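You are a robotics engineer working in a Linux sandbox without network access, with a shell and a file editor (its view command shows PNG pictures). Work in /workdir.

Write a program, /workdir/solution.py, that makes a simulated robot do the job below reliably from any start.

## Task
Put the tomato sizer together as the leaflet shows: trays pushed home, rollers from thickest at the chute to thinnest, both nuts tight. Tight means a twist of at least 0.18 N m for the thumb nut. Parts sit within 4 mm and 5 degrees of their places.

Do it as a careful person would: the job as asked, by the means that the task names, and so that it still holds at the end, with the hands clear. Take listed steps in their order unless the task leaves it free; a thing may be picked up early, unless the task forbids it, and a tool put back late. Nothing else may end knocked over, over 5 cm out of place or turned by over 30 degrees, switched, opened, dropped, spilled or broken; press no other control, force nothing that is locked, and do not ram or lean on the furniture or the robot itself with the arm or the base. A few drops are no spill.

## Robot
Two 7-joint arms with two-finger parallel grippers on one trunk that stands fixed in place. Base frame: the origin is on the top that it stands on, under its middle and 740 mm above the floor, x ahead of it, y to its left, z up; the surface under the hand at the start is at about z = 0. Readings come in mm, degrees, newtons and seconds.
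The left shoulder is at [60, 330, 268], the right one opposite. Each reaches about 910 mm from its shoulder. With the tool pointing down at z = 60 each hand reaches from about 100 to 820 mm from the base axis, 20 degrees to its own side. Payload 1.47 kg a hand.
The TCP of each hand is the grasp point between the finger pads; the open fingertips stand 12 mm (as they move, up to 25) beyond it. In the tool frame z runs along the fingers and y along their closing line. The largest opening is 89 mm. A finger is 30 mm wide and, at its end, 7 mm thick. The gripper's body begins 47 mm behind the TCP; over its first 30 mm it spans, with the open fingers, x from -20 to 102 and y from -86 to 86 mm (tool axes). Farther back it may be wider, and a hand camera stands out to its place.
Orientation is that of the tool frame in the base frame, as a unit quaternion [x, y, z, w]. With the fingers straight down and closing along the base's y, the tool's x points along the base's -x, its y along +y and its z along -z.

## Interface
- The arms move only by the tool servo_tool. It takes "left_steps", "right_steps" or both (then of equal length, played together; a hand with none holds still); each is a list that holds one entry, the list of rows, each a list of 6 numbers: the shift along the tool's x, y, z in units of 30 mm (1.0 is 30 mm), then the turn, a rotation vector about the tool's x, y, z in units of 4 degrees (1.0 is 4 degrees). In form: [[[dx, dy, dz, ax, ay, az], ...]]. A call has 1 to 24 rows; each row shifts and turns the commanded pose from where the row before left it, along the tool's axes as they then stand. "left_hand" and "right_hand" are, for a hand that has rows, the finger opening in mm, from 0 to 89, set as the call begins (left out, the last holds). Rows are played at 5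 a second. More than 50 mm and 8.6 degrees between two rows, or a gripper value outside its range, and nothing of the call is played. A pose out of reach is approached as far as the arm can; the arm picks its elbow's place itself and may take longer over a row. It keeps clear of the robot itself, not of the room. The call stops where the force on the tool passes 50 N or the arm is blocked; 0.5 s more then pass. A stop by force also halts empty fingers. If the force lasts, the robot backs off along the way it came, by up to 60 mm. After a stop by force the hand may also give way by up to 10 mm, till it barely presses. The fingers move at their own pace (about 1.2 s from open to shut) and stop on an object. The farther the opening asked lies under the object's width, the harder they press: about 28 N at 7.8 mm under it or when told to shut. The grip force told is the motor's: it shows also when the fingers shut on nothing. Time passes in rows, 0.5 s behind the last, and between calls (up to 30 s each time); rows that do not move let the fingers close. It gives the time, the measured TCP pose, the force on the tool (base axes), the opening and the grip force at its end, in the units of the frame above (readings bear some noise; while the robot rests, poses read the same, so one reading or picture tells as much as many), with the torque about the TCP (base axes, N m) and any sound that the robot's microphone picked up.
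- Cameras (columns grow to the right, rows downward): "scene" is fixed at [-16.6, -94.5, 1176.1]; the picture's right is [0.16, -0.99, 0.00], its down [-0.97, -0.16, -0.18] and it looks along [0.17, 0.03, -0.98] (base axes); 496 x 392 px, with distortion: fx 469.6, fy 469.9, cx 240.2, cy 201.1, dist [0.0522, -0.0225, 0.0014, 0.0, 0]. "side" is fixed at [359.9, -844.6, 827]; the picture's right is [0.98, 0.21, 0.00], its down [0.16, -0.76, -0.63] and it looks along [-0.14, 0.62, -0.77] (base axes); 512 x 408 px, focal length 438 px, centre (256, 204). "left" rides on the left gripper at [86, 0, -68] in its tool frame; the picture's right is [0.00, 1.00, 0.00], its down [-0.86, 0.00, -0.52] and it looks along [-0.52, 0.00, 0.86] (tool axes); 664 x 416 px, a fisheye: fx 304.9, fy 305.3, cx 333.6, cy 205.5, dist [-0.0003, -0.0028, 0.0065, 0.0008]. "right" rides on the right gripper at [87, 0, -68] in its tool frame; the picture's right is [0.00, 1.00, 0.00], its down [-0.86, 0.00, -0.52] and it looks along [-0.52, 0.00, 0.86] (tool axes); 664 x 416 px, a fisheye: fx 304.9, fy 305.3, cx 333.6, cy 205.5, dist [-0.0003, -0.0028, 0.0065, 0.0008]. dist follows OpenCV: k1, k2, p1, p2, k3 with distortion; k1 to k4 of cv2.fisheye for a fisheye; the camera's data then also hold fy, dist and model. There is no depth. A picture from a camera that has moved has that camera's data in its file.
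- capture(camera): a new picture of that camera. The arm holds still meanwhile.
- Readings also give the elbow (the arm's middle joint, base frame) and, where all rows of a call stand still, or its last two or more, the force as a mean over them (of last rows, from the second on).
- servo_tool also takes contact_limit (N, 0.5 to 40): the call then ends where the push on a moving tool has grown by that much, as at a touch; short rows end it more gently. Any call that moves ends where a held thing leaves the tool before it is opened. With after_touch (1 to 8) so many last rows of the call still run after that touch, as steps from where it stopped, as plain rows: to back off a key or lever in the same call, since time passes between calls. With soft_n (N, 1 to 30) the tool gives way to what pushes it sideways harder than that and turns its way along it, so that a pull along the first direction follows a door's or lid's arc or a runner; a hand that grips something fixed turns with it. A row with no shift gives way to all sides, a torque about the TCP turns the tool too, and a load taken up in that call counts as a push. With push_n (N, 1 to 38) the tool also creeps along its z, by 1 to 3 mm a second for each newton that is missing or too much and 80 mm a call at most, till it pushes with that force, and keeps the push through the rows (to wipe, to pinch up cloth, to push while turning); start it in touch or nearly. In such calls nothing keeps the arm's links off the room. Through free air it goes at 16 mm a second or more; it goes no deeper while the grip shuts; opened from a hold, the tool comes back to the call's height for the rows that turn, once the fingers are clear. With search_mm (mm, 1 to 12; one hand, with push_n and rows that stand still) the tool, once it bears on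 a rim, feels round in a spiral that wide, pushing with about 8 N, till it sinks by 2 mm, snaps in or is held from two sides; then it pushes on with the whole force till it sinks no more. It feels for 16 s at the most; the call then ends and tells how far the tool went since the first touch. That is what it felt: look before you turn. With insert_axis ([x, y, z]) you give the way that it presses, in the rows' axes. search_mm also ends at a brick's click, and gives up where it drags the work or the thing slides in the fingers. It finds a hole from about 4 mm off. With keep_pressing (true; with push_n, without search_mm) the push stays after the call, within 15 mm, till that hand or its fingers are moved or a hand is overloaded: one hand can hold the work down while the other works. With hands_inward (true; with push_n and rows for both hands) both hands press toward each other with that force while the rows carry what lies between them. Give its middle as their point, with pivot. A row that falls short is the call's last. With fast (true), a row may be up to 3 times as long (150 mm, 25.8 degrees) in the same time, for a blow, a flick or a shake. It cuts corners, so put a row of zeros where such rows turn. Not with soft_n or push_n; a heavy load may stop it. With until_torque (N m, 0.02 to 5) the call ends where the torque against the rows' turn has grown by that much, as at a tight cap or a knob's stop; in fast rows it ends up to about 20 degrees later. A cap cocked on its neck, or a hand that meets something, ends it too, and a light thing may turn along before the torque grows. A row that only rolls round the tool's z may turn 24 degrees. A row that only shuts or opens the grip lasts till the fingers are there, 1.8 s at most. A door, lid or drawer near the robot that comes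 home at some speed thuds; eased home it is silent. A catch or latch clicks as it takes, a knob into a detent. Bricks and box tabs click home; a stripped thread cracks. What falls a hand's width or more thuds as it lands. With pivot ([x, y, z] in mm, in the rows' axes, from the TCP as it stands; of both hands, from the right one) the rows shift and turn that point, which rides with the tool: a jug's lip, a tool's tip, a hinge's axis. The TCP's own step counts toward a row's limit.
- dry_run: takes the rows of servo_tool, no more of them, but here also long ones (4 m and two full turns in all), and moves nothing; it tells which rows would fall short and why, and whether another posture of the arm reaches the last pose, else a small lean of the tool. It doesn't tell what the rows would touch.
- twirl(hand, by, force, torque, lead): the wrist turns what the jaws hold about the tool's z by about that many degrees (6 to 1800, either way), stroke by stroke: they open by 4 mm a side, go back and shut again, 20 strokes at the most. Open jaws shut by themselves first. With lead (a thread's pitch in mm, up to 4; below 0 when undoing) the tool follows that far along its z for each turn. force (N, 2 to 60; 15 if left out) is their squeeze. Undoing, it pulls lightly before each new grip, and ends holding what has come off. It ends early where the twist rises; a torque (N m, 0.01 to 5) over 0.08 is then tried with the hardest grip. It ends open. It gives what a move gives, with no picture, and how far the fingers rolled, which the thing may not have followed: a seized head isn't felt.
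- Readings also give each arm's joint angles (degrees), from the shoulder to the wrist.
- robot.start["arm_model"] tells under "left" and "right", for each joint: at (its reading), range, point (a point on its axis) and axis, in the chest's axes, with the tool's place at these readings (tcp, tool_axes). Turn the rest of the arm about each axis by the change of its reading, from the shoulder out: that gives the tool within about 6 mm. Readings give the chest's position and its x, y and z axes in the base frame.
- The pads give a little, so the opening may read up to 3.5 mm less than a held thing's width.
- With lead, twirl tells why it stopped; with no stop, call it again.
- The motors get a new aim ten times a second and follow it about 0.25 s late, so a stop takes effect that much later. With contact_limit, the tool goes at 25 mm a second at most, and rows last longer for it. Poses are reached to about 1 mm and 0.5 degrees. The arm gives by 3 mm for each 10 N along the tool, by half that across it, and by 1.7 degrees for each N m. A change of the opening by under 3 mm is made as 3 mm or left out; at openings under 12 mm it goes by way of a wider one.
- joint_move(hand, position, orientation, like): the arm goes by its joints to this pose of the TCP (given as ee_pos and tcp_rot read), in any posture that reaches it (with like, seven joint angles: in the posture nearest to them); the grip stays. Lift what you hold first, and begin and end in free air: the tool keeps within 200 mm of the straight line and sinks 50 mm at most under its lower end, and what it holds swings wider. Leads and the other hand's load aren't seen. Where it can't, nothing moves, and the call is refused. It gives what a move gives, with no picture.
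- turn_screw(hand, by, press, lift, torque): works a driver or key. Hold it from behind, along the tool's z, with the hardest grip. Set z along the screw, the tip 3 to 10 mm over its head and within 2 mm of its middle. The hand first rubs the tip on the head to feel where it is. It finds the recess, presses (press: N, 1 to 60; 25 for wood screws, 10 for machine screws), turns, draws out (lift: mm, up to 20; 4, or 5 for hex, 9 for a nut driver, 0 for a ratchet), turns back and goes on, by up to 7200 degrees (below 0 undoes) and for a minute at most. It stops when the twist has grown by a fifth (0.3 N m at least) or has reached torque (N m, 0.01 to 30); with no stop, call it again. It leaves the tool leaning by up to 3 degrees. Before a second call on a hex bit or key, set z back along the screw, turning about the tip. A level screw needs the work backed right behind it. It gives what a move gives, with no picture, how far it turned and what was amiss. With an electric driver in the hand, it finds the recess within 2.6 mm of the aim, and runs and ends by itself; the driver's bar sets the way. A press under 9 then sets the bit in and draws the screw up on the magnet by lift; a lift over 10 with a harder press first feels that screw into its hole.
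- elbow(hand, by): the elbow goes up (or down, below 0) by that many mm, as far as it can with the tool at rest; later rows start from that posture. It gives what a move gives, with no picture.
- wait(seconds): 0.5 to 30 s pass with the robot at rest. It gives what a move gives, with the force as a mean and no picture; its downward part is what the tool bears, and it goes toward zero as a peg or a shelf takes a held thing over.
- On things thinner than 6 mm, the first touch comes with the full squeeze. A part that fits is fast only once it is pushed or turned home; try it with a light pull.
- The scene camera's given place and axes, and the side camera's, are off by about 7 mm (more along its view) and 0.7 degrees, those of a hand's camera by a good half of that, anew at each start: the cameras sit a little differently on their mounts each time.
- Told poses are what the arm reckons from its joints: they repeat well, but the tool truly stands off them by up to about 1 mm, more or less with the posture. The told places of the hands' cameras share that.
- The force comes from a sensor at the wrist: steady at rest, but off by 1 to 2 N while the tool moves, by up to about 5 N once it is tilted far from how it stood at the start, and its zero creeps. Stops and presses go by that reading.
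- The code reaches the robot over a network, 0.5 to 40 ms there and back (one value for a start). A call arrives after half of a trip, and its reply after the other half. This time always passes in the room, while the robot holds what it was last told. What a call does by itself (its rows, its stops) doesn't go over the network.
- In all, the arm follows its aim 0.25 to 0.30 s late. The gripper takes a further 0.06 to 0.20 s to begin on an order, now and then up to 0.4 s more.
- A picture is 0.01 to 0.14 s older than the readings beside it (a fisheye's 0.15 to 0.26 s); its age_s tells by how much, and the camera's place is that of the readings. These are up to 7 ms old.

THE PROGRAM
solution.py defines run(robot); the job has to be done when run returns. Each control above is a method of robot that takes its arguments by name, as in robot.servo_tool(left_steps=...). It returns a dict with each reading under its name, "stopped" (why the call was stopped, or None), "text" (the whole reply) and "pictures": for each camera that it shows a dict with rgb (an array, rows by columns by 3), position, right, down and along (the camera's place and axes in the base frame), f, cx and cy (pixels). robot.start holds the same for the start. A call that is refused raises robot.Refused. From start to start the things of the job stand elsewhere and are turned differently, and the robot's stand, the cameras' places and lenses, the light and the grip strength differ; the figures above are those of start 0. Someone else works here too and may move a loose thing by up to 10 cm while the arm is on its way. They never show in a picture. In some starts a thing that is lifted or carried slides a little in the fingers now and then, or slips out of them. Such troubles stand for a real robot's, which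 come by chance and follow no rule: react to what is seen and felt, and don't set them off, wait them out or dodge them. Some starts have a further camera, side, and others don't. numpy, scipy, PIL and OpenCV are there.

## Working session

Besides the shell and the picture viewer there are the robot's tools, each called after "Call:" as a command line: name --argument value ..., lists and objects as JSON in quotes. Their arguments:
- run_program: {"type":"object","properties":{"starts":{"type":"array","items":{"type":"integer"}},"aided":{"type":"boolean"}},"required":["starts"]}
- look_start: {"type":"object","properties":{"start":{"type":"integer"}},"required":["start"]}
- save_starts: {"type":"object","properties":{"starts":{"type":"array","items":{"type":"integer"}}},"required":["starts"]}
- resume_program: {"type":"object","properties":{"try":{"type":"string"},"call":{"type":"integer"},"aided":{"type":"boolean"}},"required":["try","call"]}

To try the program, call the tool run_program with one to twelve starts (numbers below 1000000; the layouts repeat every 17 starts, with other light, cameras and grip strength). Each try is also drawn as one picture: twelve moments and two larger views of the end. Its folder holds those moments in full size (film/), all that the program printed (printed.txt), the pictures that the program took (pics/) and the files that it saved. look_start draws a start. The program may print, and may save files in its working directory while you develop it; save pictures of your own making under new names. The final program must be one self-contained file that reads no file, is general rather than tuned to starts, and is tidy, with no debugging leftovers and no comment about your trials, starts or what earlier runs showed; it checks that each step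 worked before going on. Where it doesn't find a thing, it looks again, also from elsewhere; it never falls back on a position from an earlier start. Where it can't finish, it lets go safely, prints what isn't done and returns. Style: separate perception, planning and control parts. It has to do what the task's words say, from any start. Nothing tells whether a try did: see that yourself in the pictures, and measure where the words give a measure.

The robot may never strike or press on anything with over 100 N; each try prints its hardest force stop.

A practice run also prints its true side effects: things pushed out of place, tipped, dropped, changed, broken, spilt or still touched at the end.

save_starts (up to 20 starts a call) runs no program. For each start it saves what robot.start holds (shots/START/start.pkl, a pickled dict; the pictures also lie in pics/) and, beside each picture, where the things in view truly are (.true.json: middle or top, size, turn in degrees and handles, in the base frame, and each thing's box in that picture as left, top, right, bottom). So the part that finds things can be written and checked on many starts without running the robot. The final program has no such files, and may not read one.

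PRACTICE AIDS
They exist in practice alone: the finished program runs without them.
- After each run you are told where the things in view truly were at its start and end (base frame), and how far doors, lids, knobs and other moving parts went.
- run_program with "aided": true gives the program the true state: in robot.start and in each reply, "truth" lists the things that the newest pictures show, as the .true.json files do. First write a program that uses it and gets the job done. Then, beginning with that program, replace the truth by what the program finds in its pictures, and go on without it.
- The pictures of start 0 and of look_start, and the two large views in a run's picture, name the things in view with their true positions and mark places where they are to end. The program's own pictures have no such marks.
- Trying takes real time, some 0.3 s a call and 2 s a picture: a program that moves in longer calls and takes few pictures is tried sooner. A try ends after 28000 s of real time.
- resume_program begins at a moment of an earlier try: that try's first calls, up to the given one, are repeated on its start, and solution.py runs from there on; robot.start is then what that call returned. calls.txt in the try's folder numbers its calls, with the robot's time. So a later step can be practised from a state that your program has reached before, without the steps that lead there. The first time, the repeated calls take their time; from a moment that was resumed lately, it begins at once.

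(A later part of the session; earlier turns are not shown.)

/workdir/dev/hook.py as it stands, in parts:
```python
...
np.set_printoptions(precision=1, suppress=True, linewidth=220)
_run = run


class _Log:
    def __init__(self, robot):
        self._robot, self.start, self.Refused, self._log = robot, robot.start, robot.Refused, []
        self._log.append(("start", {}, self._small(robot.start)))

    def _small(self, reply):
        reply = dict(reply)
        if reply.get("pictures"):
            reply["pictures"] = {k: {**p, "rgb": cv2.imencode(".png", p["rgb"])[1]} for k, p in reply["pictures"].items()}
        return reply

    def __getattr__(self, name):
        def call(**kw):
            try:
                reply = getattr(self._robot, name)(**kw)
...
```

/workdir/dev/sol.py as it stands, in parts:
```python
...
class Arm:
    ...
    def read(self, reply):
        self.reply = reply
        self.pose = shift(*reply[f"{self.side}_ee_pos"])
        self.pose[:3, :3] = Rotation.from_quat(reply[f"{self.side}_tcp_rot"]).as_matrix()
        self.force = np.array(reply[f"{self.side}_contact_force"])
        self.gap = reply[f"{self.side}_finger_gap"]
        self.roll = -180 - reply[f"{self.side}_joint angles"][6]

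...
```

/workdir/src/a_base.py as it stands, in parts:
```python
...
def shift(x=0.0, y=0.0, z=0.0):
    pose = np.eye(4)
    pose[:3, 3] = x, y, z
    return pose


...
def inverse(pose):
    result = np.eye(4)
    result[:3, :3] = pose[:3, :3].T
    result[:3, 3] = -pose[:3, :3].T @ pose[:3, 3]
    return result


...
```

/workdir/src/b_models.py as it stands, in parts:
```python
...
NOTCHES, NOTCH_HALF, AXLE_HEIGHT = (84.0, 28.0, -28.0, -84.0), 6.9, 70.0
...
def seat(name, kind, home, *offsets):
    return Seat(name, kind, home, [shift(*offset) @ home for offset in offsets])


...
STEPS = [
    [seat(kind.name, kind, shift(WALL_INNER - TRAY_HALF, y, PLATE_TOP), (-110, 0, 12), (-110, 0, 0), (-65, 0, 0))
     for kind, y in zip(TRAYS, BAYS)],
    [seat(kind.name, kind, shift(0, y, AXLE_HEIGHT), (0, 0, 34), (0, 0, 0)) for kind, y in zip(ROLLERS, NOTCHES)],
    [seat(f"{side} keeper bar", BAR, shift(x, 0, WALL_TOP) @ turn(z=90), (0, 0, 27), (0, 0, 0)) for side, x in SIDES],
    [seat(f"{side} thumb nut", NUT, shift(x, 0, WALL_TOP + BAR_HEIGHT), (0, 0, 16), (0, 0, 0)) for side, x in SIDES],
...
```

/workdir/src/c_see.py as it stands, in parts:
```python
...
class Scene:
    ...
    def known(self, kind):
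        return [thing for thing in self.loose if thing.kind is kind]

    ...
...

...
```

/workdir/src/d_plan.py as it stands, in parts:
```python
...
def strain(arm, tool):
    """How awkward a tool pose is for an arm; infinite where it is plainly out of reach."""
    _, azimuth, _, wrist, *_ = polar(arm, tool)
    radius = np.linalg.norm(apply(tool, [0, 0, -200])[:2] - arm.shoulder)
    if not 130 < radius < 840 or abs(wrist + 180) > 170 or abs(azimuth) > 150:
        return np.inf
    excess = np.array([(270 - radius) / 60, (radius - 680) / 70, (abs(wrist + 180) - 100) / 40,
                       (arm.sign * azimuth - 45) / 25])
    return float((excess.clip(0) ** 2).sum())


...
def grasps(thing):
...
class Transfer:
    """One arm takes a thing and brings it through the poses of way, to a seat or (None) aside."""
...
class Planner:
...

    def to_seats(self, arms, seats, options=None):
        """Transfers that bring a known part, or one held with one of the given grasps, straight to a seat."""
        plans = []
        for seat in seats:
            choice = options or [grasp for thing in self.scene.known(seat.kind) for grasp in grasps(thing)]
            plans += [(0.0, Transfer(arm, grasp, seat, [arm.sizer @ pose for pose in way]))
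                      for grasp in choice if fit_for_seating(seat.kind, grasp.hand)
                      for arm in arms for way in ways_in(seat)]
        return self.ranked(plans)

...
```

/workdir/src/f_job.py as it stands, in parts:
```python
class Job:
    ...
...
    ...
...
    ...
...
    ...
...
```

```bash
    """Finds the things, then fits one part after the other and checks each."""
    SURVEY = ((-170, -280), (90, -280), (90, 300), (-130, 300))
    SWEEP = ((-200, 0), (-60, -440), (170, -440), (0, -220), (0, 220), (200, 380), (-250, 180),
             (-250, -180), (-60, 430), (40, 0))
    NUT_TORQUE = 0.3

    def __init__(self, robot):
        self.robot = robot
        self.arms = [Arm(robot, side) for side in ("right", "left")]
        self.scene = Scene([arm.shoulder for arm in self.arms])
        self.planner = Planner(self.scene)
        self.held = None

    @property
    def fitters(self):
        return [arm for arm in self.arms if arm.sizer is not None]

    # ---- moving about

    def follow(self, arm, poses, grip=None):
        stopped = arm.play(poses, grip)
        if stopped:
            raise Setback(f"the {arm.side} arm stopped on its way: {stopped}")

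    def park(self, arm):
        if not arm.parked:
            spot = from_polar(arm, [330, -75 * arm.sign, 320, -180, 0, 0])
            self.follow(arm, self.way_to(arm, spot) or line(arm.aim, spot, 40), OPEN)
            arm.parked = True

    def way_to(self, arm, target, load=None):
        return self.planner.route(arm, arm.aim, target, arm.gap if load else OPEN, load, arm.roll)

    def ready(self, arm, target, *legs):
        """The route to target, if the arm can follow it and then the further legs; else None."""
        for other in self.arms:
            if other is not arm:
                self.park(other)
        route = self.way_to(arm, target)
        return route if route and all(legs) and arm.reaches(route, *legs) else None

    def view(self, arms, target, reach, pitches=(-25, -10, 10), **options):
        """A picture of a point by one of the hands; None if none of them gets there."""
        for arm, tool in itertools.islice(self.planner.viewpoints(arms, target, reach, pitches, **options), 8):
            route = self.ready(arm, tool)
            if route:
                self.follow(arm, route, OPEN)
                return arm.look()
        return None

    # ---- finding things

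    def fixed_views(self):
        for arm in self.arms:
            self.park(arm)
        return [View(self.robot.capture(camera=name)["pictures"][name])
                for name in self.robot.start["pictures"] if name not in ("left", "right")]

    def sizer_views(self):
        """Pictures that may show the sizer: those of the fixed cameras, then more and more from the hands."""
        yield from self.fixed_views()
        for arm, azimuth in itertools.product(self.arms, (20, -20, 55)):
            route = self.ready(arm, from_polar(arm, [300, arm.sign * azimuth, 320, -30 if azimuth > 0 else -330, 0, 0]))
            if route:
                self.follow(arm, route, OPEN)
                yield arm.look()

    def locate_sizer(self):
        for view in self.sizer_views():
            score, pose = find_sizer(view)
            if score > 0.5:
                self.scene.sizer = pose
                return
        raise Setback("the sizer is nowhere to be seen")

    def locate_leaflet(self):
        for yaws in ((0,), (-25, 25), (-45, 45)):
            view = self.view(self.arms, apply(self.scene.sizer, [190, 0, 130]), 330, (20, 5), yaws=yaws)
            self.scene.leaflet = view and find_leaflet(view, self.scene.sizer)
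            if self.scene.leaflet is not None:
                return

    def calibrate(self, arm):
        """Takes the arm's own fix on the sizer, and with it the mount of its camera."""
        top = apply(self.scene.sizer, [0, 0, WALL_TOP])
        views = [self.view([arm], top, 220, yaws=yaws) for yaws in ((0, 30, -30), (-90, -60, -120), (90, 60, 120))]
        views = [view for view in views if view]
        if not views:
            return
        mount = mount_by_fingers(views)
        views = [View(view.picture, view.tool, view.gap, mount) for view in views]
        for error in (0, 56, -56):
            mount, sizer, support = calibrate(views, self.scene.sizer @ shift(y=error))
            print('calibrate', arm.side, len(views), six_of(sizer), round(support, 2))  # DEV
            if support > 0.72:
                arm.mount, arm.sizer, self.scene.sizer = mount, sizer, sizer
                return

    def inspect(self, target, reach):
        view = self.view(self.fitters, target, reach) or self.view(self.arms, target, reach)
        if view:
            self.scene.notice(view)

    def survey(self):
        self.locate_sizer()
        self.locate_leaflet()
        for arm in sorted(self.arms, key=lambda arm: arm.parked):
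            self.calibrate(arm)
        if not self.fitters:
            raise Setback("no hand gets a clear view of the sizer")
        for x, y in self.SURVEY:
            self.inspect(apply(self.scene.sizer, [x, y, 0]), 400)

    def places_to_search(self, kind):
        yield from ((lead, 300) for lead in itertools.islice(self.scene.leads(kind), 3))
        self.scene.hints.clear()
        for view in self.fixed_views():
            self.scene.notice(view)
        for x, y in self.SWEEP:
            leads = list(itertools.islice(self.scene.leads(kind), 3))
            self.scene.hints.clear()
            yield from ((lead, 300) for lead in leads)
            yield apply(self.scene.sizer, [x, y, 0]), 380

    def search(self, kind, count=1):
        """Looks about till that many loose parts of a kind are known."""
        places = self.places_to_search(kind)
        while len(self.scene.known(kind)) < count:
            place = next(places, None)
            if place is None:
                raise Setback(f"the {kind.name} is nowhere to be seen")
            print('search', kind.name, place)  # DEV
            self.inspect(*place)

    # ---- taking and carrying

    def choose(self, plans):
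        """Goes to look at the thing of the first plan that its arm can carry out, and gives that plan."""
        for plan in itertools.islice(plans, 40):
            arm, grasp, tools = plan.arm, plan.grasp, plan.tools()
            above, kind = shift(z=HOVER) @ grasp.tool, grasp.thing.kind
            carry = self.planner.route(arm, above, tools[0], kind.width, (kind, inverse(grasp.hand)), without=grasp.thing)
            route = self.ready(arm, above, [grasp.tool, above], carry, tools[1:])
            print('  try', arm.side, kind.name, polar(arm, grasp.tool), polar(arm, tools[0]), grasp.opening, bool(carry), bool(route))  # DEV
            if route:
                self.follow(arm, route, OPEN)
                return plan
        return None

    def pick(self, plan):
        """Looks once more from just above, then takes the thing."""
        arm, grasp, scene = plan.arm, plan.grasp, self.scene
        view, old = arm.look(), grasp.thing
        thing = refit(view, old, 7, solids=scene.solids(old))
        print('  refit', old.kind.name, six_of(inverse(old.pose) @ thing.pose), round(thing.support, 2), round(thing.shown, 2))  # DEV
        scene.forget(old)
        scene.notice(view)
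        if thing.support < 0.6:
            raise Setback(f"the {old.kind.name} isn't where it was")
        scene.replace(thing)
        grasp.thing = thing
        if self.planner.room_to_pick(arm, grasp) < 0.5:
            raise Setback(f"there is no room to take the {thing.kind.name}")
        self.follow(arm, line(arm.aim, shift(z=HOVER - 12) @ grasp.tool, 3), grasp.opening)
        if arm.move(grasp.tool, 5, contact_limit=6):
            scene.forget(thing)
            raise Setback(f"the fingers met something above the {thing.kind.name}")
        arm.grip(0)
        scene.forget(thing)
        if abs(arm.gap - thing.kind.width) > 3:
            raise Setback(f"the fingers didn't close on the {thing.kind.name}")
        self.held = plan
        grasp.hand = shift(x=0) @ grasp.hand
        self.follow(arm, line(arm.aim, shift(z=HOVER) @ grasp.tool, 15))

    def check_hold(self, plan):
        """Measures how the part now sits between the fingers."""
        arm, grasp = plan.arm, plan.grasp
        kind, view = grasp.thing.kind, arm.look()
        thing = abs(arm.gap - kind.width) < 3 and find_in_hand(view, Thing(kind, arm.pose @ inverse(grasp.hand)))
        if not thing:
            raise Setback(f"the {kind.name} isn't seen between the fingers")
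        print('  hold', six_of(shift(z=-17) @ inverse(arm.pose) @ thing.pose @ grasp.hand @ shift(z=17)), round(thing.support, 2))  # DEV
        grasp.hand = inverse(thing.pose) @ arm.pose

    def carry(self, plan):
        arm, grasp = plan.arm, plan.grasp
        route = self.way_to(arm, plan.tools()[0], (grasp.thing.kind, inverse(grasp.hand)))
        if not route:
            raise Setback(f"there is no clear way for the {grasp.thing.kind.name}")
        self.follow(arm, route)
        self.check_hold(plan)

    def release(self, arm, kind):
        arm.grip(kind.width + 10)
        self.held = None
        self.follow(arm, line(arm.aim, shift(z=HOVER) @ arm.aim, 15))

    def put_down(self, plan):
        """Carries the held part to a free spot and leaves it there."""
        self.carry(plan)
        arm, kind = plan.arm, plan.grasp.thing.kind
        above, down = plan.tools()
        self.follow(arm, line(arm.aim, above, 10) + line(above, shift(z=12) @ down, 8))
        arm.touch_down(down)
        self.release(arm, kind)
        self.scene.replace(Thing(kind, plan.way[-1]))

    # ---- fitting

    def insert_tray(self, plan):
        arm, (_, low, inside) = plan.arm, plan.tools()
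        height = arm.touch_down(low)
        print('  tray height', round(height, 1))  # DEV
        if abs(height) > 3.9:
            raise Setback("the tray didn't come down on the plate")
        for aside, lift in ((0, 0), (1.5, 0), (-1.5, 0), (0, 1.2), (0, -1.2)):
            offset = shift(*arm.sizer[:3, :3] @ [0, aside, height + lift])
            arm.move(offset @ low, 4)
            if not arm.move(offset @ inside, 4, contact_limit=9):
                return
            print('  tray blocked', six_of(inverse(inside) @ arm.pose), arm.force)  # DEV
            arm.move(offset @ low, 4)
        raise Setback("the tray doesn't go into its bay")

    def push_home(self, seat, ahead):
        for arm, (above, start, near, home) in self.planner.pushes(self.fitters, seat, ahead):
            route = self.ready(arm, above, [start, near, home])
            if route:
                self.follow(arm, route, 26)
                if arm.move(start, 5, contact_limit=6):
                    raise Setback(f"the fingers met something in front of the {seat.name}")
                inward = arm.sizer[:3, 0]
                arm.move(near, 4, contact_limit=15)
                arm.move(shift(*(5 * inward)) @ home, 2, contact_limit=12)
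                short = (home - arm.pose)[:3, 3] @ inward
                print('  push', round(short, 1), arm.force, arm.reply['stopped'])  # DEV
                self.follow(arm, line(arm.aim, near, 8) + line(near, shift(z=HOVER) @ near, 20))
                return arm
        raise Setback(f"no hand can push the {seat.name} home")

    def lay_in(self, plan):
        """Lowers a roller into its notches or a bar over its stud and pins."""
        arm, home = plan.arm, plan.tools()[-1]
        height = arm.touch_down(home, force=4)
        print('  lay', round(height, 1), arm.force)  # DEV
        if height > 2.5:
            arm.feel(8)
            print('  feel', six_of(shift(*-home[:3, 3]) @ arm.pose)[:3], arm.reply['stopped'])  # DEV
        if arm.pose[2, 3] - home[2, 3] > 2.5:
            raise Setback(f"the {plan.seat.name} doesn't go down")

    def screw_on(self, plan):
        """Starts a nut on its stud, tries it with a light pull, and turns it tight."""
        arm, home = plan.arm, plan.tools()[1]
        height = arm.touch_down(home)
        print('  nut touch', round(height, 1), arm.force, (arm.pose - home)[:2, 3])  # DEV
        for attempt in range(2):
            start = arm.aim
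            arm.play([start @ turn(z=20 * k) for k in range(8)], push_n=5)
            bearing_at = arm.pose[2, 3]
            caught = arm.move(shift(z=6) @ arm.aim, 1, contact_limit=4)
            print('  nut start', round(bearing_at - home[2, 3], 1), round(arm.pose[2, 3] - home[2, 3], 1), arm.force, caught)  # DEV
            if caught:
                break
            arm.play([arm.aim @ turn(z=-20 * k) for k in range(8)])
            arm.touch_down(home)
            arm.feel(8)
            print('  feel', six_of(shift(*-home[:3, 3]) @ arm.pose)[:3], arm.reply['stopped'])  # DEV
        else:
            raise Setback(f"the {plan.seat.name} doesn't catch its thread")
        arm.play([arm.aim] * 2, push_n=3)
        self.held = None
        for _ in range(4):
            stopped = arm.twirl(by=1440, lead=1.0, torque=self.NUT_TORQUE)
            print('  twirl', (arm.pose - home)[:3, 3], stopped, arm.reply['text'].split('\n')[-3:-1])  # DEV
            if stopped:
                break
        if "torque asked" not in (stopped or "") or arm.pose[2, 3] - home[2, 3] > 3.5:
            raise Setback(f"the {plan.seat.name} didn't turn tight")

    def confirm(self, arm, seat):
        """Looks whether the part sits in its seat."""
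        arm.grip(OPEN)
        view, home = arm.look(), Thing(seat.kind, arm.sizer @ seat.home)
        thing = refit(view, home, 4, (3, 3, 2, 1, 1, 2), self.scene.solids())
        print('  confirm', seat.name, six_of(inverse(home.pose) @ thing.pose), round(thing.support, 2), round(thing.shown, 2))  # DEV
        self.scene.fitted[seat] = home

    def fit_part(self, plan):
        arm, seat, kind = plan.arm, plan.seat, plan.seat.kind
        self.carry(plan)
        if not fit_for_seating(kind, plan.grasp.hand) or self.planner.room_to_place(plan) < 0:
            raise Setback(f"the {kind.name} has slid in the fingers")
        self.follow(arm, line(arm.aim, plan.tools()[0], 5))
        {"tray": self.insert_tray, "nut": self.screw_on}.get(kind.family, self.lay_in)(plan)
        self.release(arm, kind)
        if kind.family == "tray":
            arm = self.push_home(seat, distance(seat.home, seat.way[-1]))
        self.confirm(arm, seat)

    def clear_the_way(self, seats):
        """Moves a part that can't go straight to its seat, or that lies in front of a bay, to a free spot."""
        things = [thing for kind in {seat.kind for seat in seats} for thing in self.scene.known(kind)]
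        zone = self.planner.bay_zone()
        blocking = [thing for thing in self.scene.loose if clearance(apply(thing.pose, part_points(thing.kind)), zone) < 0]
        for thing in blocking + things:
            plan = self.choose(self.planner.aside(self.fitters, list(grasps(thing))))
            if plan:
                self.pick(plan)
                self.put_down(plan)
                return
        raise Setback(f"no hand can take the {seats[0].kind.name}")

    def recover(self):
        """Frees the hands after a setback: a part that is still held goes down on a free spot."""
        plan, self.held = self.held, None
        for arm in self.arms:
            if plan and arm is plan.arm and abs(arm.gap - plan.grasp.thing.kind.width) < 3:
                arm.rise(40)
                plan.grasp.thing.pose = arm.pose @ inverse(plan.grasp.hand)
                for aside in itertools.islice(self.planner.aside([arm], [plan.grasp], held=True), 10):
                    route = self.way_to(arm, aside.tools()[0], (plan.grasp.thing.kind, inverse(plan.grasp.hand)))
                    if route and arm.reaches(route, aside.tools()[1:]):
                        self.put_down(aside)
                        break
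            elif not arm.parked:
                arm.grip(min(OPEN, arm.gap + 10))
                arm.rise(max(0.0, 150 - arm.pose[2, 3]))
                arm.grip(OPEN)
                self.scene.notice(arm.look())

    def do_step(self, seats):
        for _ in range(4 * len(seats) + 6):
            waiting = [seat for seat in seats if seat not in self.scene.fitted]
            if not waiting:
                return
            try:
                for seat in waiting:
                    self.search(seat.kind)
                plan = self.choose(self.planner.to_seats(self.fitters, waiting))
                if plan:
                    print('PLAN', plan.seat.name, plan.arm.side, plan.arm.reply['time'])  # DEV
                    self.pick(plan)
                    self.fit_part(plan)
                else:
                    self.clear_the_way(waiting)
            except Setback as setback:
                print(f"Trying again: {setback}.")
                if "nowhere" in str(setback): raise  # DEV
                self.recover()
        raise Setback("too many tries")

    def run(self):
        try:
            self.survey()
            print('known', [(t.kind.name, t.pose[:3, 3].round().tolist()) for t in self.scene.loose], self.scene.leaflet is not None, self.scene.rack is not None)  # DEV
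            for seats in STEPS:
                self.do_step(seats)
        except Setback as setback:
            print(f"Giving up: {setback}.")
        for arm in self.arms:
            self.park(arm)
        missing = [seat.name for seats in STEPS for seat in seats if seat not in self.scene.fitted]
        print(f"Not done: {', '.join(missing)}." if missing else "The sizer is put together.")


def run(robot):
    Job(robot).run()
E
python - <<'E'
p='/workdir/src/c_see.py';s=open(p).read()
s=s.replace('''    def gone(self, view, thing):''','''    def replace(self, thing):
        self.loose = [old for old in self.loose if not (old.kind.colour == thing.kind.colour and old.overlaps(thing))]
        self.loose.append(thing)

    def gone(self, view, thing):''')
open(p,'w').write(s)
p='/workdir/src/d_plan.py';s=open(p).read()
s=s.replace("def route(self, arm, start, end, gap, load=None, roll=None):","def route(self, arm, start, end, gap, load=None, roll=None, without=None):")
s=s.replace("solids = self.scene.solids() + [(np.eye(4), np.array([box((-999","solids = self.scene.solids(without) + [(np.eye(4), np.array([box((-999")
s=s.replace('''    def ranked(self, plans):
        """The plans that keep clear of everything, the easiest first."""
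        room_to_pick = functools.cache(self.room_to_pick)
        costs = [cost + plan.grasp.cost + 0.5 * plan.arm.parked + strain(plan.arm, plan.grasp.tool)
                 + max(strain(plan.arm, tool) for tool in plan.tools()) for cost, plan in plans]

        def further_cost(plan):
            cost = crowding(room_to_pick(plan.arm, plan.grasp))
            return cost + crowding(self.room_to_place(plan)) if np.isfinite(cost) else cost

        return in_order(zip(costs, (plan for _, plan in plans)), further_cost)
''','''    def ranked(self, plans, held=False):
        """Of pairs of a cost and a plan, the plans that keep clear of everything, the easiest first."""
        @functools.cache
        def picking(arm, grasp):
            cost = grasp.cost + 0.5 * arm.parked + strain(arm, grasp.tool)
            return 0.0 if held else cost + crowding(self.room_to_pick(arm, grasp)) if np.isfinite(cost) else cost

        def placing(plan):
            cost = max(strain(plan.arm, tool) for tool in plan.tools())
            return cost + crowding(self.room_to_place(plan)) if np.isfinite(cost) else cost

        return in_order([(cost + plan.grasp.cost, plan) for cost, plan in plans],
                        lambda plan: picking(plan.arm, plan.grasp) - plan.grasp.cost, placing)
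''')
s=s.replace('''def in_order(candidates, further_cost):
    """Candidates (cost, item) from the cheapest on. The slow further cost is worked out when needed."""
    heap = [(cost, k, False, item) for k, (cost, item) in enumerate(candidates) if np.isfinite(cost)]
    heapq.heapify(heap)
    while heap:
        cost, k, complete, item = heapq.heappop(heap)
        if complete:
            yield item
        elif np.isfinite(cost := cost + further_cost(item)):
            heapq.heappush(heap, (cost, k, True, item))
''','''def in_order(candidates, *further_costs):
    """Candidates (cost, item) from the cheapest on. The further costs are worked out only when needed."""
    heap = [(cost, k, 0, item) for k, (cost, item) in enumerate(candidates) if np.isfinite(cost)]
    heapq.heapify(heap)
    while heap:
        cost, k, done, item = heapq.heappop(heap)
        if done == len(further_costs):
            yield item
        elif np.isfinite(cost := cost + further_costs[done](item)):
            heapq.heappush(heap, (cost, k, done + 1, item))
''')
s=s.replace("def aside(self, arms, options):","def aside(self, arms, options, held=False):").replace("for heading in headings for grasp in options for arm in arms])","for heading in headings for grasp in options for arm in arms], held)")
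open(p,'w').write(s)
p='/workdir/src/b_models.py';s=open(p).read()
s=s.replace('''NUT, shift(x, 0, WALL_TOP + BAR_HEIGHT), (0, 0, 16), (0, 0, 0)) for side, x in SIDES],
]''','''NUT, shift(x, 0, WALL_TOP + BAR_HEIGHT), (0, 0, 16), (0, 0, 0)) for side, x in SIDES],
]
for _seat in STEPS[3]:
    _seat.way += [_seat.home @ turn(z=-70), _seat.home @ turn(z=-140)]''')
open(p,'w').write(s)
E
cat > build.sh <<'E'
#!/bin/bash
cd /workdir
cat src/a_base.py src/b_models.py src/c_see.py src/d_plan.py src/e_arm.py src/f_job.py > dev/sol.py
if [ "$1" = final ]; then grep -v '# DEV$' dev/sol.py > solution.py; else cat dev/sol.py dev/hook.py > solution.py; fi
python -c "import sys;sys.path.insert(0,'/workdir');import solution" && wc -l solution.py
E
chmod +x build.sh; ./build.sh; python --version
```

```text
1597 solution.py
Python 3.13.15
```

Call:
run_program --starts '[0]'

```text
start 0: the program ran to its end; ended at 92 s after 43 calls; force stops 0; side effects: none; picture: runs/012_start0/film.png
truly, at the start (base frame, mm): catch tray middle [262.0, -387.0, 17.0], turned -93.0 degrees; catch tray middle [179.0, -525.0, 17.0], turned -21.0 degrees; catch tray middle [118.0, -190.0, 17.0], turned 42.0 degrees; thickest roller middle [286.0, 252.0, 30.0], turned -117.0 degrees; thick roller middle [338.0, 355.0, 30.0], turned -117.0 degrees; thin roller middle [259.0, 200.0, 30.0], turned -117.0 degrees; thinnest roller middle [312.0, 304.0, 30.0], turned -117.0 degrees; keeper bar middle [366.0, -418.0, 6.0], turned -92.0 degrees; keeper bar middle [420.0, -410.0, 6.0], turned -89.0 degrees; thumb nut middle [395.0, 95.0, 9.0], turned 100.0 degrees; thumb nut middle [475.0, 181.0, 9.0], turned 122.0 degrees; leaflet middle [579.0, -105.0, 133.0], turned -90.0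 degrees; roller rack middle [299.0, 277.0, 17.0], turned -117.0 degrees
truly, at the end (base frame, mm): catch tray middle [262.0, -387.0, 17.0], turned -93.0 degrees; catch tray middle [179.0, -525.0, 17.0], turned -21.0 degrees; catch tray middle [118.0, -190.0, 17.0], turned 42.0 degrees; thickest roller middle [286.0, 252.0, 30.0], turned -117.0 degrees; thick roller middle [338.0, 355.0, 30.0], turned -117.0 degrees; thin roller middle [259.0, 200.0, 30.0], turned -117.0 degrees; thinnest roller middle [312.0, 304.0, 30.0], turned -117.0 degrees; keeper bar middle [366.0, -418.0, 6.0], turned -92.0 degrees; keeper bar middle [420.0, -410.0, 6.0], turned -89.0 degrees; thumb nut middle [395.0, 95.0, 9.0], turned 100.0 degrees; thumb nut middle [475.0, 181.0, 9.0], turned 122.0 degrees; guide roller middle [215.0, 510.0, 25.0], turned -90.0 degrees; guide roller middle [215.0, 440.0, 25.0], turned -90.0 degrees; retaining cap middle [295.0, 510.0, 8.0], turned -90.0 degrees; retaining cap middle [295.0, 440.0, 8.0], turned -90.0 degrees; peel plate middle [375.0, 475.0, 36.0], turned -90.0 degrees
calibrate left 3 [ 323.9 -121.8   -0.3    0.     0.    -0.3] 0.14
calibrate left 3 [324.2 -67.2  -0.4   0.    0.   -0.1] 0.14
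calibrate left 3 [ 324.3 -176.1    0.3    0.     0.    -0.2] 0.16
calibrate right 3 [ 323.5 -117.3    0.1    0.     0.    -0.3] 0.16
calibrate right 3 [324.1 -67.6   0.2   0.    0.   -0.4] 0.13
calibrate right 3 [ 323.5 -173.8    0.7    0.     0.    -0.5] 0.15
Giving up: no hand gets a clear view of the sizer.
Not done: green tray, yellow tray, red tray, thickest roller, thick roller, thin roller, thinnest roller, back keeper bar, front keeper bar, back thumb nut, front thumb nut.
```

```bash
cd /workdir && python - <<'E'
p='/workdir/src/f_job.py';s=open(p).read()
s=s.replace('''        for error in (0, 56, -56):
            mount, sizer, support = calibrate(views, self.scene.sizer @ shift(y=error))
''','''        _, rough = max(map(find_sizer, views), key=lambda found: found[0])
        for notches in (0, 1, -1):
            mount, sizer, support = calibrate(views, rough @ shift(y=notches * (NOTCHES[0] - NOTCHES[1])))
''')
open(p,'w').write(s)
E
./build.sh
```

```text
1598 solution.py
```

Call:
run_program --starts '[0]'

```text
start 0: the program ran to its end; ended at 952 s after 376 calls; force stops 0; side effects: none; picture: runs/013_start0/film.png
truly, at the start (base frame, mm): catch tray middle [262.0, -387.0, 17.0], turned -93.0 degrees; catch tray middle [179.0, -525.0, 17.0], turned -21.0 degrees; catch tray middle [118.0, -190.0, 17.0], turned 42.0 degrees; thickest roller middle [286.0, 252.0, 30.0], turned -117.0 degrees; thick roller middle [338.0, 355.0, 30.0], turned -117.0 degrees; thin roller middle [259.0, 200.0, 30.0], turned -117.0 degrees; thinnest roller middle [312.0, 304.0, 30.0], turned -117.0 degrees; keeper bar middle [366.0, -418.0, 6.0], turned -92.0 degrees; keeper bar middle [420.0, -410.0, 6.0], turned -89.0 degrees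; thumb nut middle [395.0, 95.0, 9.0], turned 100.0 degrees; thumb nut middle [475.0, 181.0, 9.0], turned 122.0 degrees; leaflet middle [579.0, -105.0, 133.0], turned -90.0 degrees; roller rack middle [299.0, 277.0, 17.0], turned -117.0 degrees
truly, at the end (base frame, mm): catch tray middle [327.0, -47.0, 21.0], turned -90.0 degrees; catch tray middle [327.0, -105.0, 21.0], turned -90.0 degrees; catch tray middle [327.0, -164.0, 21.0], turned -90.0 degrees; thickest roller middle [349.0, -21.0, 70.0], turned -90.0 degrees; thick roller middle [350.0, -77.0, 70.0], turned -90.0 degrees; thin roller middle [351.0, -133.0, 70.0], turned -90.0 degrees; thinnest roller middle [350.0, -189.0, 70.0], turned -90.0 degrees; keeper bar middle [297.0, -106.0, 84.0], turned 90.0 degrees; keeper bar middle [402.0, -105.0, 84.0], turned 90.0 degrees; thumb nut middle [298.0, -105.0, 99.0], turned -156.0 degrees; thumb nut middle [402.0, -105.0, 99.0], turned -138.0 degrees; guide roller middle [215.0, 510.0, 25.0], turned -90.0 degrees; guide roller middle [215.0, 440.0, 25.0], turned -90.0 degrees; retaining cap middle [295.0, 510.0, 8.0], turned -90.0 degrees; peel plate middle [375.0, 475.0, 36.0], turned -90.0 degrees; retaining cap middle [295.0, 440.0, 8.0], turned -90.0 degrees
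5.4   50.7   29.1 -220.4   -0.    -0. ] [ 326.3   43.5  135.1 -123.2    0.    -0. ] 46.0 True False
  try right thumb nut [ 705.4   50.7   29.1 -220.4   -0.    -0. ] [326.3  43.5 135.1 -93.2   0.   -0. ] 46.0 True False
  try right thumb nut [ 705.4   50.7   29.1 -200.4    0.    -0. ] [ 326.3   43.5  135.1 -133.2    0.    -0. ] 46.0 True False
  try right thumb nut [ 705.4   50.7   29.1 -200.4    0.    -0. ] [ 326.3   43.5  135.1 -103.2    0.    -0. ] 46.0 True False
  try right thumb nut [ 705.4   50.7   29.1 -180.4    0.    -0. ] [ 326.3   43.5  135.1 -113.2    0.    -0. ] 46.0 True False
  try right thumb nut [ 705.4   50.7   29.1 -180.4    0.    -0. ] [326.3  43.5 135.1 -83.2   0.   -0. ] 46.0 True False
  try right thumb nut [ 705.4   50.7   29.1 -160.4    0.    -0. ] [ 326.3   43.5  135.1 -123.2   -0.    -0. ] 46.0 True False
  try right thumb nut [ 705.4   50.7   29.1 -160.4    0.    -0. ] [326.3  43.5 135.1 -93.2   0.   -0. ] 46.0 True False
  try right thumb nut [ 705.4   50.7   29.1 -140.4    0.    -0. ] [ 326.3   43.5  135.1 -133.2    0.    -0. ] 46.0 True False
  try right thumb nut [ 705.4   50.7   29.1 -140.4    0.    -0. ] [ 326.3   43.5  135.1 -103.2    0.    -0. ] 46.0 True False
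  try right thumb nut [ 705.4   50.7   29.1 -120.4   -0.    -0. ] [ 326.3   43.5  135.1 -113.2   -0.    -0. ] 46.0 True True
PLAN front thumb nut right 740.0
  refit thumb nut [-3.4 -7.5 -0.   0.   0.   6.8] 1.0 1.0
Trying again: the right arm stopped on its way: the arm fell short.
  hold [ 3.6 -0.  -3.5  0.   1.7 -0. ] 1.0
  try right thumb nut [ 705.4   50.7   29.1 -270.4   -0.    -0. ] [ 326.3   43.5  135.1 -113.2    0.    -0. ] 46.0 True True
PLAN front thumb nut right 767.2
  refit thumb nut [-3.7 -1.1 -0.   0.   0.  -1.6] 0.85 1.0
  hold [ 0.4  0.  -0.1 -0.  -0.  -0. ] 0.88
  nut touch 6.6 [ 2.6  0.2 -0.3] [0.  0.9]
  nut start 5.9 5.9 [ 3.6  0.9 -0.7] stopped in row 4 (right hand): the force on the tool changed by as much as was asked; the commanded pose now lies on the row's line, as far along as the tool got
  twirl [-0.4  0.1  2.8] None ['chest axes: [[1.0, 0.0, 0.0], [0.0, 1.0, 0.0], [0.0, 0.0, 1.0]]', 'fingers rolled: 1030.0']
  twirl [0.1 1.4 0.1] None ['chest axes: [[1.0, 0.0, 0.0], [0.0, 1.0, 0.0], [0.0, 0.0, 1.0]]', 'fingers rolled: 900.0']
  twirl [ 0.2  0.8 -0.6] the twist at the wrist rose to the torque asked for ['fingers rolled: 84.0', 'strokes: 3']
  confirm front thumb nut [ 0.5 -0.6  0.7 -0.3 -0.2 -0. ] 0.39 1.0
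The sizer is put together.
```

```bash
cd /workdir && grep -v 'False$' runs/013_start0/printed.txt | cut -c1-200; grep -c 'False$' runs/013_start0/printed.txt; grep 'False$' runs/013_start0/printed.txt | head -30
```

```text
calibrate left 3 [ 350.4 -105.2   -0.3    0.     0.    -0. ] 0.9
calibrate right 3 [ 348.6 -105.    -0.3    0.     0.     0.3] 0.91
known [('green tray', [276.0, -387.0, 0.0]), ('yellow tray', [184.0, -513.0, 0.0]), ('keeper bar', [419.0, -410.0, 0.0]), ('keeper bar', [364.0, -417.0, 0.0]), ('thumb nut', [394.0, 94.0, 0.0]), ('thu
  try right yellow tray [ 236.2  -61.    37.2 -230.3    0.   -10. ] [266.3  57.4  52.9 -57.    0.  -10. ] 68.0 True True
PLAN yellow tray right 125.0
  refit yellow tray [1.  0.6 0.  0.  0.  0.2] 0.93 1.0
  hold [ 1.2  0.1 -0.   0.  -0.3  0.2] 0.91
  tray height -0.0
  push -0.6 [-2.5  0.2  0.8] stopped in row 10 (right hand): the force on the tool changed by as much as was asked; the commanded pose now lies on the row's line, as far along as the tool got
  confirm yellow tray [ 0.5 -0.3  0.8 -0.   0.2 -0. ] 0.98 0.7
  try right green tray [ 202.1  -16.1   37.5 -166.5    0.    -0. ] [ 318.3   62.4   53.2 -242.1   -0.    -0. ] 68.0 True True
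PLAN green tray right 185.8
  refit green tray [-0.5  0.3 -0.   0.   0.   0. ] 0.83 1.0
  hold [-0.4 -0.1  0.1 -0.  -0.1 -0.2] 0.57
  tray height -0.2
  push -0.8 [-2.2 -0.1 -0.2] stopped in row 11 (right hand): the force on the tool changed by as much as was asked; the commanded pose now lies on the row's line, as far along as the tool got
  confirm green tray [ 0.8  0.2  0.8 -0.1 -0.  -0.1] 0.98 0.71
  try right red tray [ 150.2   65.5   37.2 -113.5   -0.   -10. ] [ 225.1   47.6   52.9 -227.3   -0.   -10. ] 68.0 True True
PLAN red tray right 236.8
  refit red tray [ 0.6  1.6  0.   0.   0.  -0. ] 0.96 1.0
  hold [ 0.  -0.1  0.1 -0.  -0.1  0.1] 0.52
  tray height 0.2
  push -0.9 [-7.6  0.6  2.7] None
  confirm red tray [ 1.2  0.5  2.1 -0.1 -0.  -0. ] 1.0 0.73
  try right thinnest roller [ 681.6   68.5   44.9 -275.2   -0.    -0. ] [ 321.6   26.   118.6 -205.7   -0.    -0. ] 40.0 True True
PLAN thinnest roller right 286.2
  refit thinnest roller [-1.   0.4  0.   0.   0.  -0.2] 0.78 1.0
  hold [-0.8 -0.1  0.2 -0.   0.2 -0.1] 1.0
  lay 1.0 [-0.5  0.4  0.2]
  confirm thinnest roller [ 1.1  0.4  0.9 -0.  -0.3 -0.2] 0.95 1.0
  try left thick roller [ 282.9    4.5   43.7 -148.5    0.   -14. ] [ 503.6  -54.   117.5 -233.9    0.   -14. ] 52.0 True True
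PLAN thick roller left 322.6
  refit thick roller [-2.5 -1.3  0.   0.   0.   0. ] 0.97 1.0
  hold [-1.4 -0.2  0.1  0.   0.3  0.1] 0.96
  lay 0.1 [-0.5 -0.3  0.9]
  confirm thick roller [ 3.7 -0.4  1.6 -0.1 -0.6 -0.1] 0.98 1.0
  try left thin roller [ 236.7  -33.3   44.9 -186.7   -0.    -0. ] [ 546.7  -57.9  118.6 -237.9    0.    -0. ] 46.0 True True
PLAN thin roller left 351.6
  refit thin roller [-2.2 -0.9  0.   0.   0.  -0.5] 0.87 1.0
  hold [ 0.2 -0.1  1.5 -0.   1.7 -0. ] 1.0
  lay 2.2 [-0.3 -0.1 -0.7]
  confirm thin roller [ 3.  -0.2  1.9  0.1 -0.4  0.1] 0.97 1.0
  try left thickest roller [ 237.8  -19.3   44.  -172.4   -0.    -0. ] [ 455.8  -50.4  117.7 -230.4    0.    -0. ] 58.0 True True
PLAN thickest roller left 380.6
  refit thickest roller [-2.  -0.8  0.   0.   0.  -0.1] 0.85 1.0
  hold [-0.5  0.1  0.2  0.   0.1  0.2] 0.94
  lay 2.8 [-0.2 -0.1 -1. ]
  feel [0.8 0.1 1.2] None
  confirm thickest roller [ 1.2 -0.1  1.3 -0.   0.1 -0.5] 1.0 1.0
  try right keeper bar [ 368.   -12.5   29.  -256.1   -0.    -0. ] [ 408.3   33.5  133.7 -123.2    0.    -0. ] 34.0 True True
PLAN back keeper bar right 436.0
  refit keeper bar [ 1.  -0.7  0.   0.   0.   0.1] 1.0 0.9
  hold [ 1.3 -0.1 -0.2  0.  -0.3 -0.1] 0.72
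  lay 0.3 [-0.7  0.   0.2]
  confirm back keeper bar [ 0.3  0.1  2.2 -0.   0.  -0. ] 0.99 0.89
  try right keeper bar [ 316.6  -16.    29.  -256.    -0.    -0. ] [ 326.3   43.5  133.7 -133.2    0.    -0. ] 34.0 True True
PLAN front keeper bar right 471.9
  refit keeper bar [ 1.2 -0.9  0.   0.   0.   0.2] 1.0 0.9
Trying again: the fingers didn't close on the keeper bar.
search keeper bar (array([ 419.6, -366.7,    0. ]), 300)
search keeper bar (array([ 371.4, -335.8,    0. ]), 300)
  try right keeper bar [ 257.8  -14.1   29.  -256.8    0.    -0. ] [ 326.3   43.5  133.7 -133.2    0.    -0. ] 34.0 True True
PLAN front keeper bar right 493.4
  refit keeper bar [ 0.5 -0.3  0.   0.   0.  -0. ] 1.0 0.9
  hold [ 0.7 -0.  -0.   0.  -0.1  0. ] 0.99
  lay 0.9 [-1.   0.7  0.1]
  confirm front keeper bar [-4.3 -0.   0.9 -0.  -1.  -0.1] 0.99 0.91
  try right thumb nut [ 656.3   51.1   29.4 -250.9   -0.    -0. ] [ 408.3   33.5  135.1 -113.2   -0.    -0. ] 46.0 True True
PLAN back thumb nut right 528.1
  refit thumb nut [ 0.5 -0.9  0.   0.   0.   3.1] 0.85 1.0
  hold [ 1.9 -0.  -0.  -0.  -0.  -0. ] 0.96
  nut touch 9.6 [-0.8  0.5 -0.4] [0.6 0.2]
  nut start 8.9 8.9 [-1.2  2.8 -0.3] stopped in row 4 (right hand): the force on the tool changed by as much as was asked; the commanded pose now lies on the row's line, as far along as the tool got
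  twirl [-0.3  2.3  5.5] None ['chest axes: [[1.0, 0.0, 0.0], [0.0, 1.0, 0.0], [0.0, 0.0, 1.0]]', 'fingers rolled: 980.0']
  twirl [-0.6  2.1  3. ] None ['chest axes: [[1.0, 0.0, 0.0], [0.0, 1.0, 0.0], [0.0, 0.0, 1.0]]', 'fingers rolled: 900.0']
  twirl [-0.5  2.4  2.4] the twist at the wrist rose to the torque asked for ['fingers rolled: 132.0', 'strokes: 3']
  confirm back thumb nut [ 0.9 -0.2  1.4 -0.2 -0.1  0. ] 0.37 1.0
  try right thumb nut [ 549.    52.5   32.  -144.    -0.   -28. ] [703.6  51.6  71.7 -81.3  -0.  -28. ] 46.0 True True
  refit thumb nut [0.5 0.9 0.  0.  0.  0.4] 0.85 1.0
  hold [ 5.7  0.1 -6.  -0.  -0.4 -0. ] 0.72
  try right thumb nut [ 705.4   50.7   29.1 -120.4   -0.    -0. ] [ 326.3   43.5  135.1 -113.2   -0.    -0. ] 46.0 True True
PLAN front thumb nut right 740.0
  refit thumb nut [-3.4 -7.5 -0.   0.   0.   6.8] 1.0 1.0
Trying again: the right arm stopped on its way: the arm fell short.
  hold [ 3.6 -0.  -3.5  0.   1.7 -0. ] 1.0
  try right thumb nut [ 705.4   50.7   29.1 -270.4   -0.    -0. ] [ 326.3   43.5  135.1 -113.2    0.    -0. ] 46.0 True True
PLAN front thumb nut right 767.2
  refit thumb nut [-3.7 -1.1 -0.   0.   0.  -1.6] 0.85 1.0
  hold [ 0.4  0.  -0.1 -0.  -0.  -0. ] 0.88
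  nut touch 6.6 [ 2.6  0.2 -0.3] [0.  0.9]
  nut start 5.9 5.9 [ 3.6  0.9 -0.7] stopped in row 4 (right hand): the force on the tool changed by as much as was asked; the commanded pose now lies on the row's line, as far along as the tool got
  twirl [-0.4  0.1  2.8] None ['chest axes: [[1.0, 0.0, 0.0], [0.0, 1.0, 0.0], [0.0, 0.0, 1.0]]', 'fingers rolled: 1030.0']
  twirl [0.1 1.4 0.1] None ['chest axes: [[1.0, 0.0, 0.0], [0.0, 1.0, 0.0], [0.0, 0.0, 1.0]]', 'fingers rolled: 900.0']
  twirl [ 0.2  0.8 -0.6] the twist at the wrist rose to the torque asked for ['fingers rolled: 84.0', 'strokes: 3']
  confirm front thumb nut [ 0.5 -0.6  0.7 -0.3 -0.2 -0. ] 0.39 1.0
The sizer is put together.
14
  try right thumb nut [ 705.4   50.7   29.1 -260.4    0.    -0. ] [ 326.3   43.5  135.1 -133.2    0.    -0. ] 46.0 True False
  try right thumb nut [ 705.4   50.7   29.1 -260.4    0.    -0. ] [ 326.3   43.5  135.1 -103.2   -0.    -0. ] 46.0 True False
  try right thumb nut [ 705.4   50.7   29.1 -240.4   -0.    -0. ] [ 326.3   43.5  135.1 -113.2    0.    -0. ] 46.0 True False
  try right thumb nut [ 705.4   50.7   29.1 -240.4   -0.    -0. ] [326.3  43.5 135.1 -83.2   0.   -0. ] 46.0 True False
  try right thumb nut [ 705.4   50.7   29.1 -220.4   -0.    -0. ] [ 326.3   43.5  135.1 -123.2    0.    -0. ] 46.0 True False
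  try right thumb nut [ 705.4   50.7   29.1 -220.4   -0.    -0. ] [326.3  43.5 135.1 -93.2   0.   -0. ] 46.0 True False
  try right thumb nut [ 705.4   50.7   29.1 -200.4    0.    -0. ] [ 326.3   43.5  135.1 -133.2    0.    -0. ] 46.0 True False
  try right thumb nut [ 705.4   50.7   29.1 -200.4    0.    -0. ] [ 326.3   43.5  135.1 -103.2    0.    -0. ] 46.0 True False
  try right thumb nut [ 705.4   50.7   29.1 -180.4    0.    -0. ] [ 326.3   43.5  135.1 -113.2    0.    -0. ] 46.0 True False
  try right thumb nut [ 705.4   50.7   29.1 -180.4    0.    -0. ] [326.3  43.5 135.1 -83.2   0.   -0. ] 46.0 True False
  try right thumb nut [ 705.4   50.7   29.1 -160.4    0.    -0. ] [ 326.3   43.5  135.1 -123.2   -0.    -0. ] 46.0 True False
  try right thumb nut [ 705.4   50.7   29.1 -160.4    0.    -0. ] [326.3  43.5 135.1 -93.2   0.   -0. ] 46.0 True False
  try right thumb nut [ 705.4   50.7   29.1 -140.4    0.    -0. ] [ 326.3   43.5  135.1 -133.2    0.    -0. ] 46.0 True False
  try right thumb nut [ 705.4   50.7   29.1 -140.4    0.    -0. ] [ 326.3   43.5  135.1 -103.2    0.    -0. ] 46.0 True False
```

View /workdir/runs/013_start0/film.png

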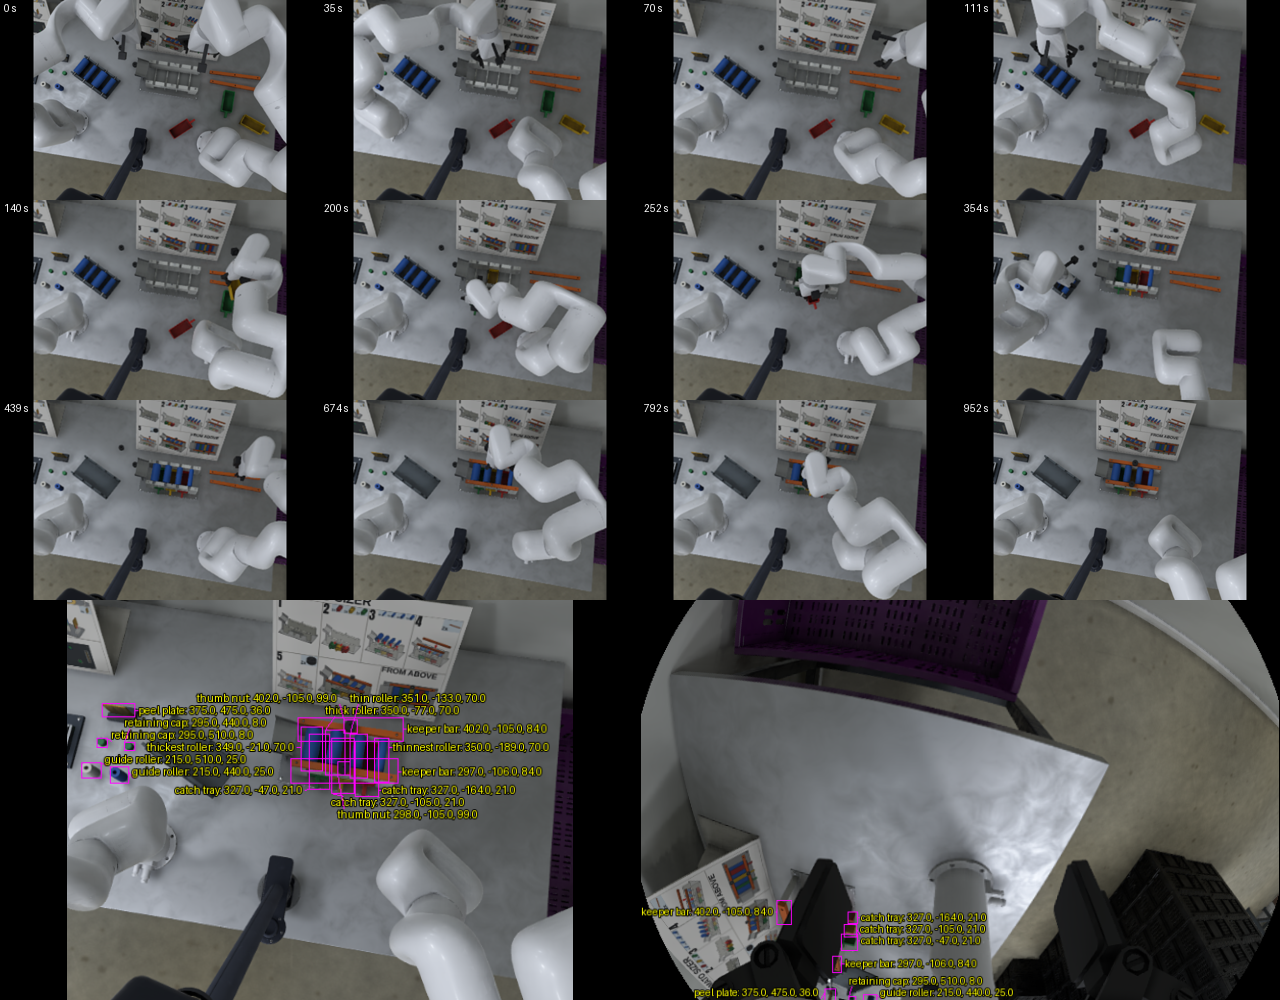

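```bash
cd /workdir && ls runs/013_start0 && python - <<'E'
import re
p='/workdir/src/f_job.py';s=open(p).read()
s=re.sub(r"print\((.*)\)  # DEV",r"dbg(\1)  # DEV",s)
s=s.replace('''        self.held = plan
        grasp.hand = shift(x=0) @ grasp.hand
''','''        self.held = plan
        self.check_hold(plan)
''')
s=s.replace('''        grasp.hand = inverse(thing.pose) @ arm.pose
''','''        note('hold', kind=kind.name, side=arm.side, mount=arm.mount, hand=grasp.hand, fitted=thing.pose)  # DEV
        grasp.hand = inverse(thing.pose) @ arm.pose
''')
s=s.replace('''        self.scene.fitted[seat] = home
''','''        note('confirm', seat=seat.name, side=arm.side, mount=arm.mount, sizer=arm.sizer)  # DEV
        self.scene.fitted[seat] = home
''')
s=s.replace('''                plan = self.choose(self.planner.to_seats(self.fitters, waiting))
''','''                next_up = waiting if seats is STEPS[0] else waiting[:1]
                plan = self.choose(self.planner.to_seats(self.fitters, next_up))
''').replace("self.clear_the_way(waiting)","self.clear_the_way(next_up)")
open(p,'w').write(s)
p='/workdir/src/d_plan.py';s=open(p).read()
s=s.replace("if not 130 < radius < 840","if not 130 < radius < 735").replace("(radius - 680) / 70","(radius - 560) / 80")
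s=s.replace('''        for seat in seats:
            choice = options or [grasp for thing in self.scene.known(seat.kind) for grasp in grasps(thing)]
            plans += [(0.0, Transfer(arm, grasp, seat, [arm.sizer @ pose for pose in way]))
''','''        for rank, seat in enumerate(seats):
            choice = [grasp for thing in self.scene.known(seat.kind) for grasp in grasps(thing)]
            plans += [(3.0 * rank, Transfer(arm, grasp, seat, [arm.sizer @ pose for pose in way]))
''').replace('''def to_seats(self, arms, seats, options=None):
        """Transfers that bring a known part, or one held with one of the given grasps, straight to a seat."""''','''def to_seats(self, arms, seats):
        """Transfers that bring a known part straight to one of the seats, by preference to the first."""''')
open(p,'w').write(s)
p='/workdir/dev/hook.py';s=open(p).read()
s=s.replace('''_run = run
''','''_run = run
_print = print


def dbg(*a):
    with open("dbg.txt", "a") as f:
        _print(*[str(x).replace("the force on the tool changed by as much as was asked; the commanded pose now lies on the row's line, as far along as the tool got", "touch") for x in a], f"#{len(_LOG._log)}", file=f)


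def print(*a):
    dbg(*a)
    _print(*[str(x)[:150] for x in a])


def note(tag, **kw):
    _LOG._log.append(("note", tag, kw))
''')
open(p,'w').write(s)
E
./build.sh
```

```text
calls.txt
film
film.png
log.pkl
pics
printed.txt
solution.py
1616 solution.py
```

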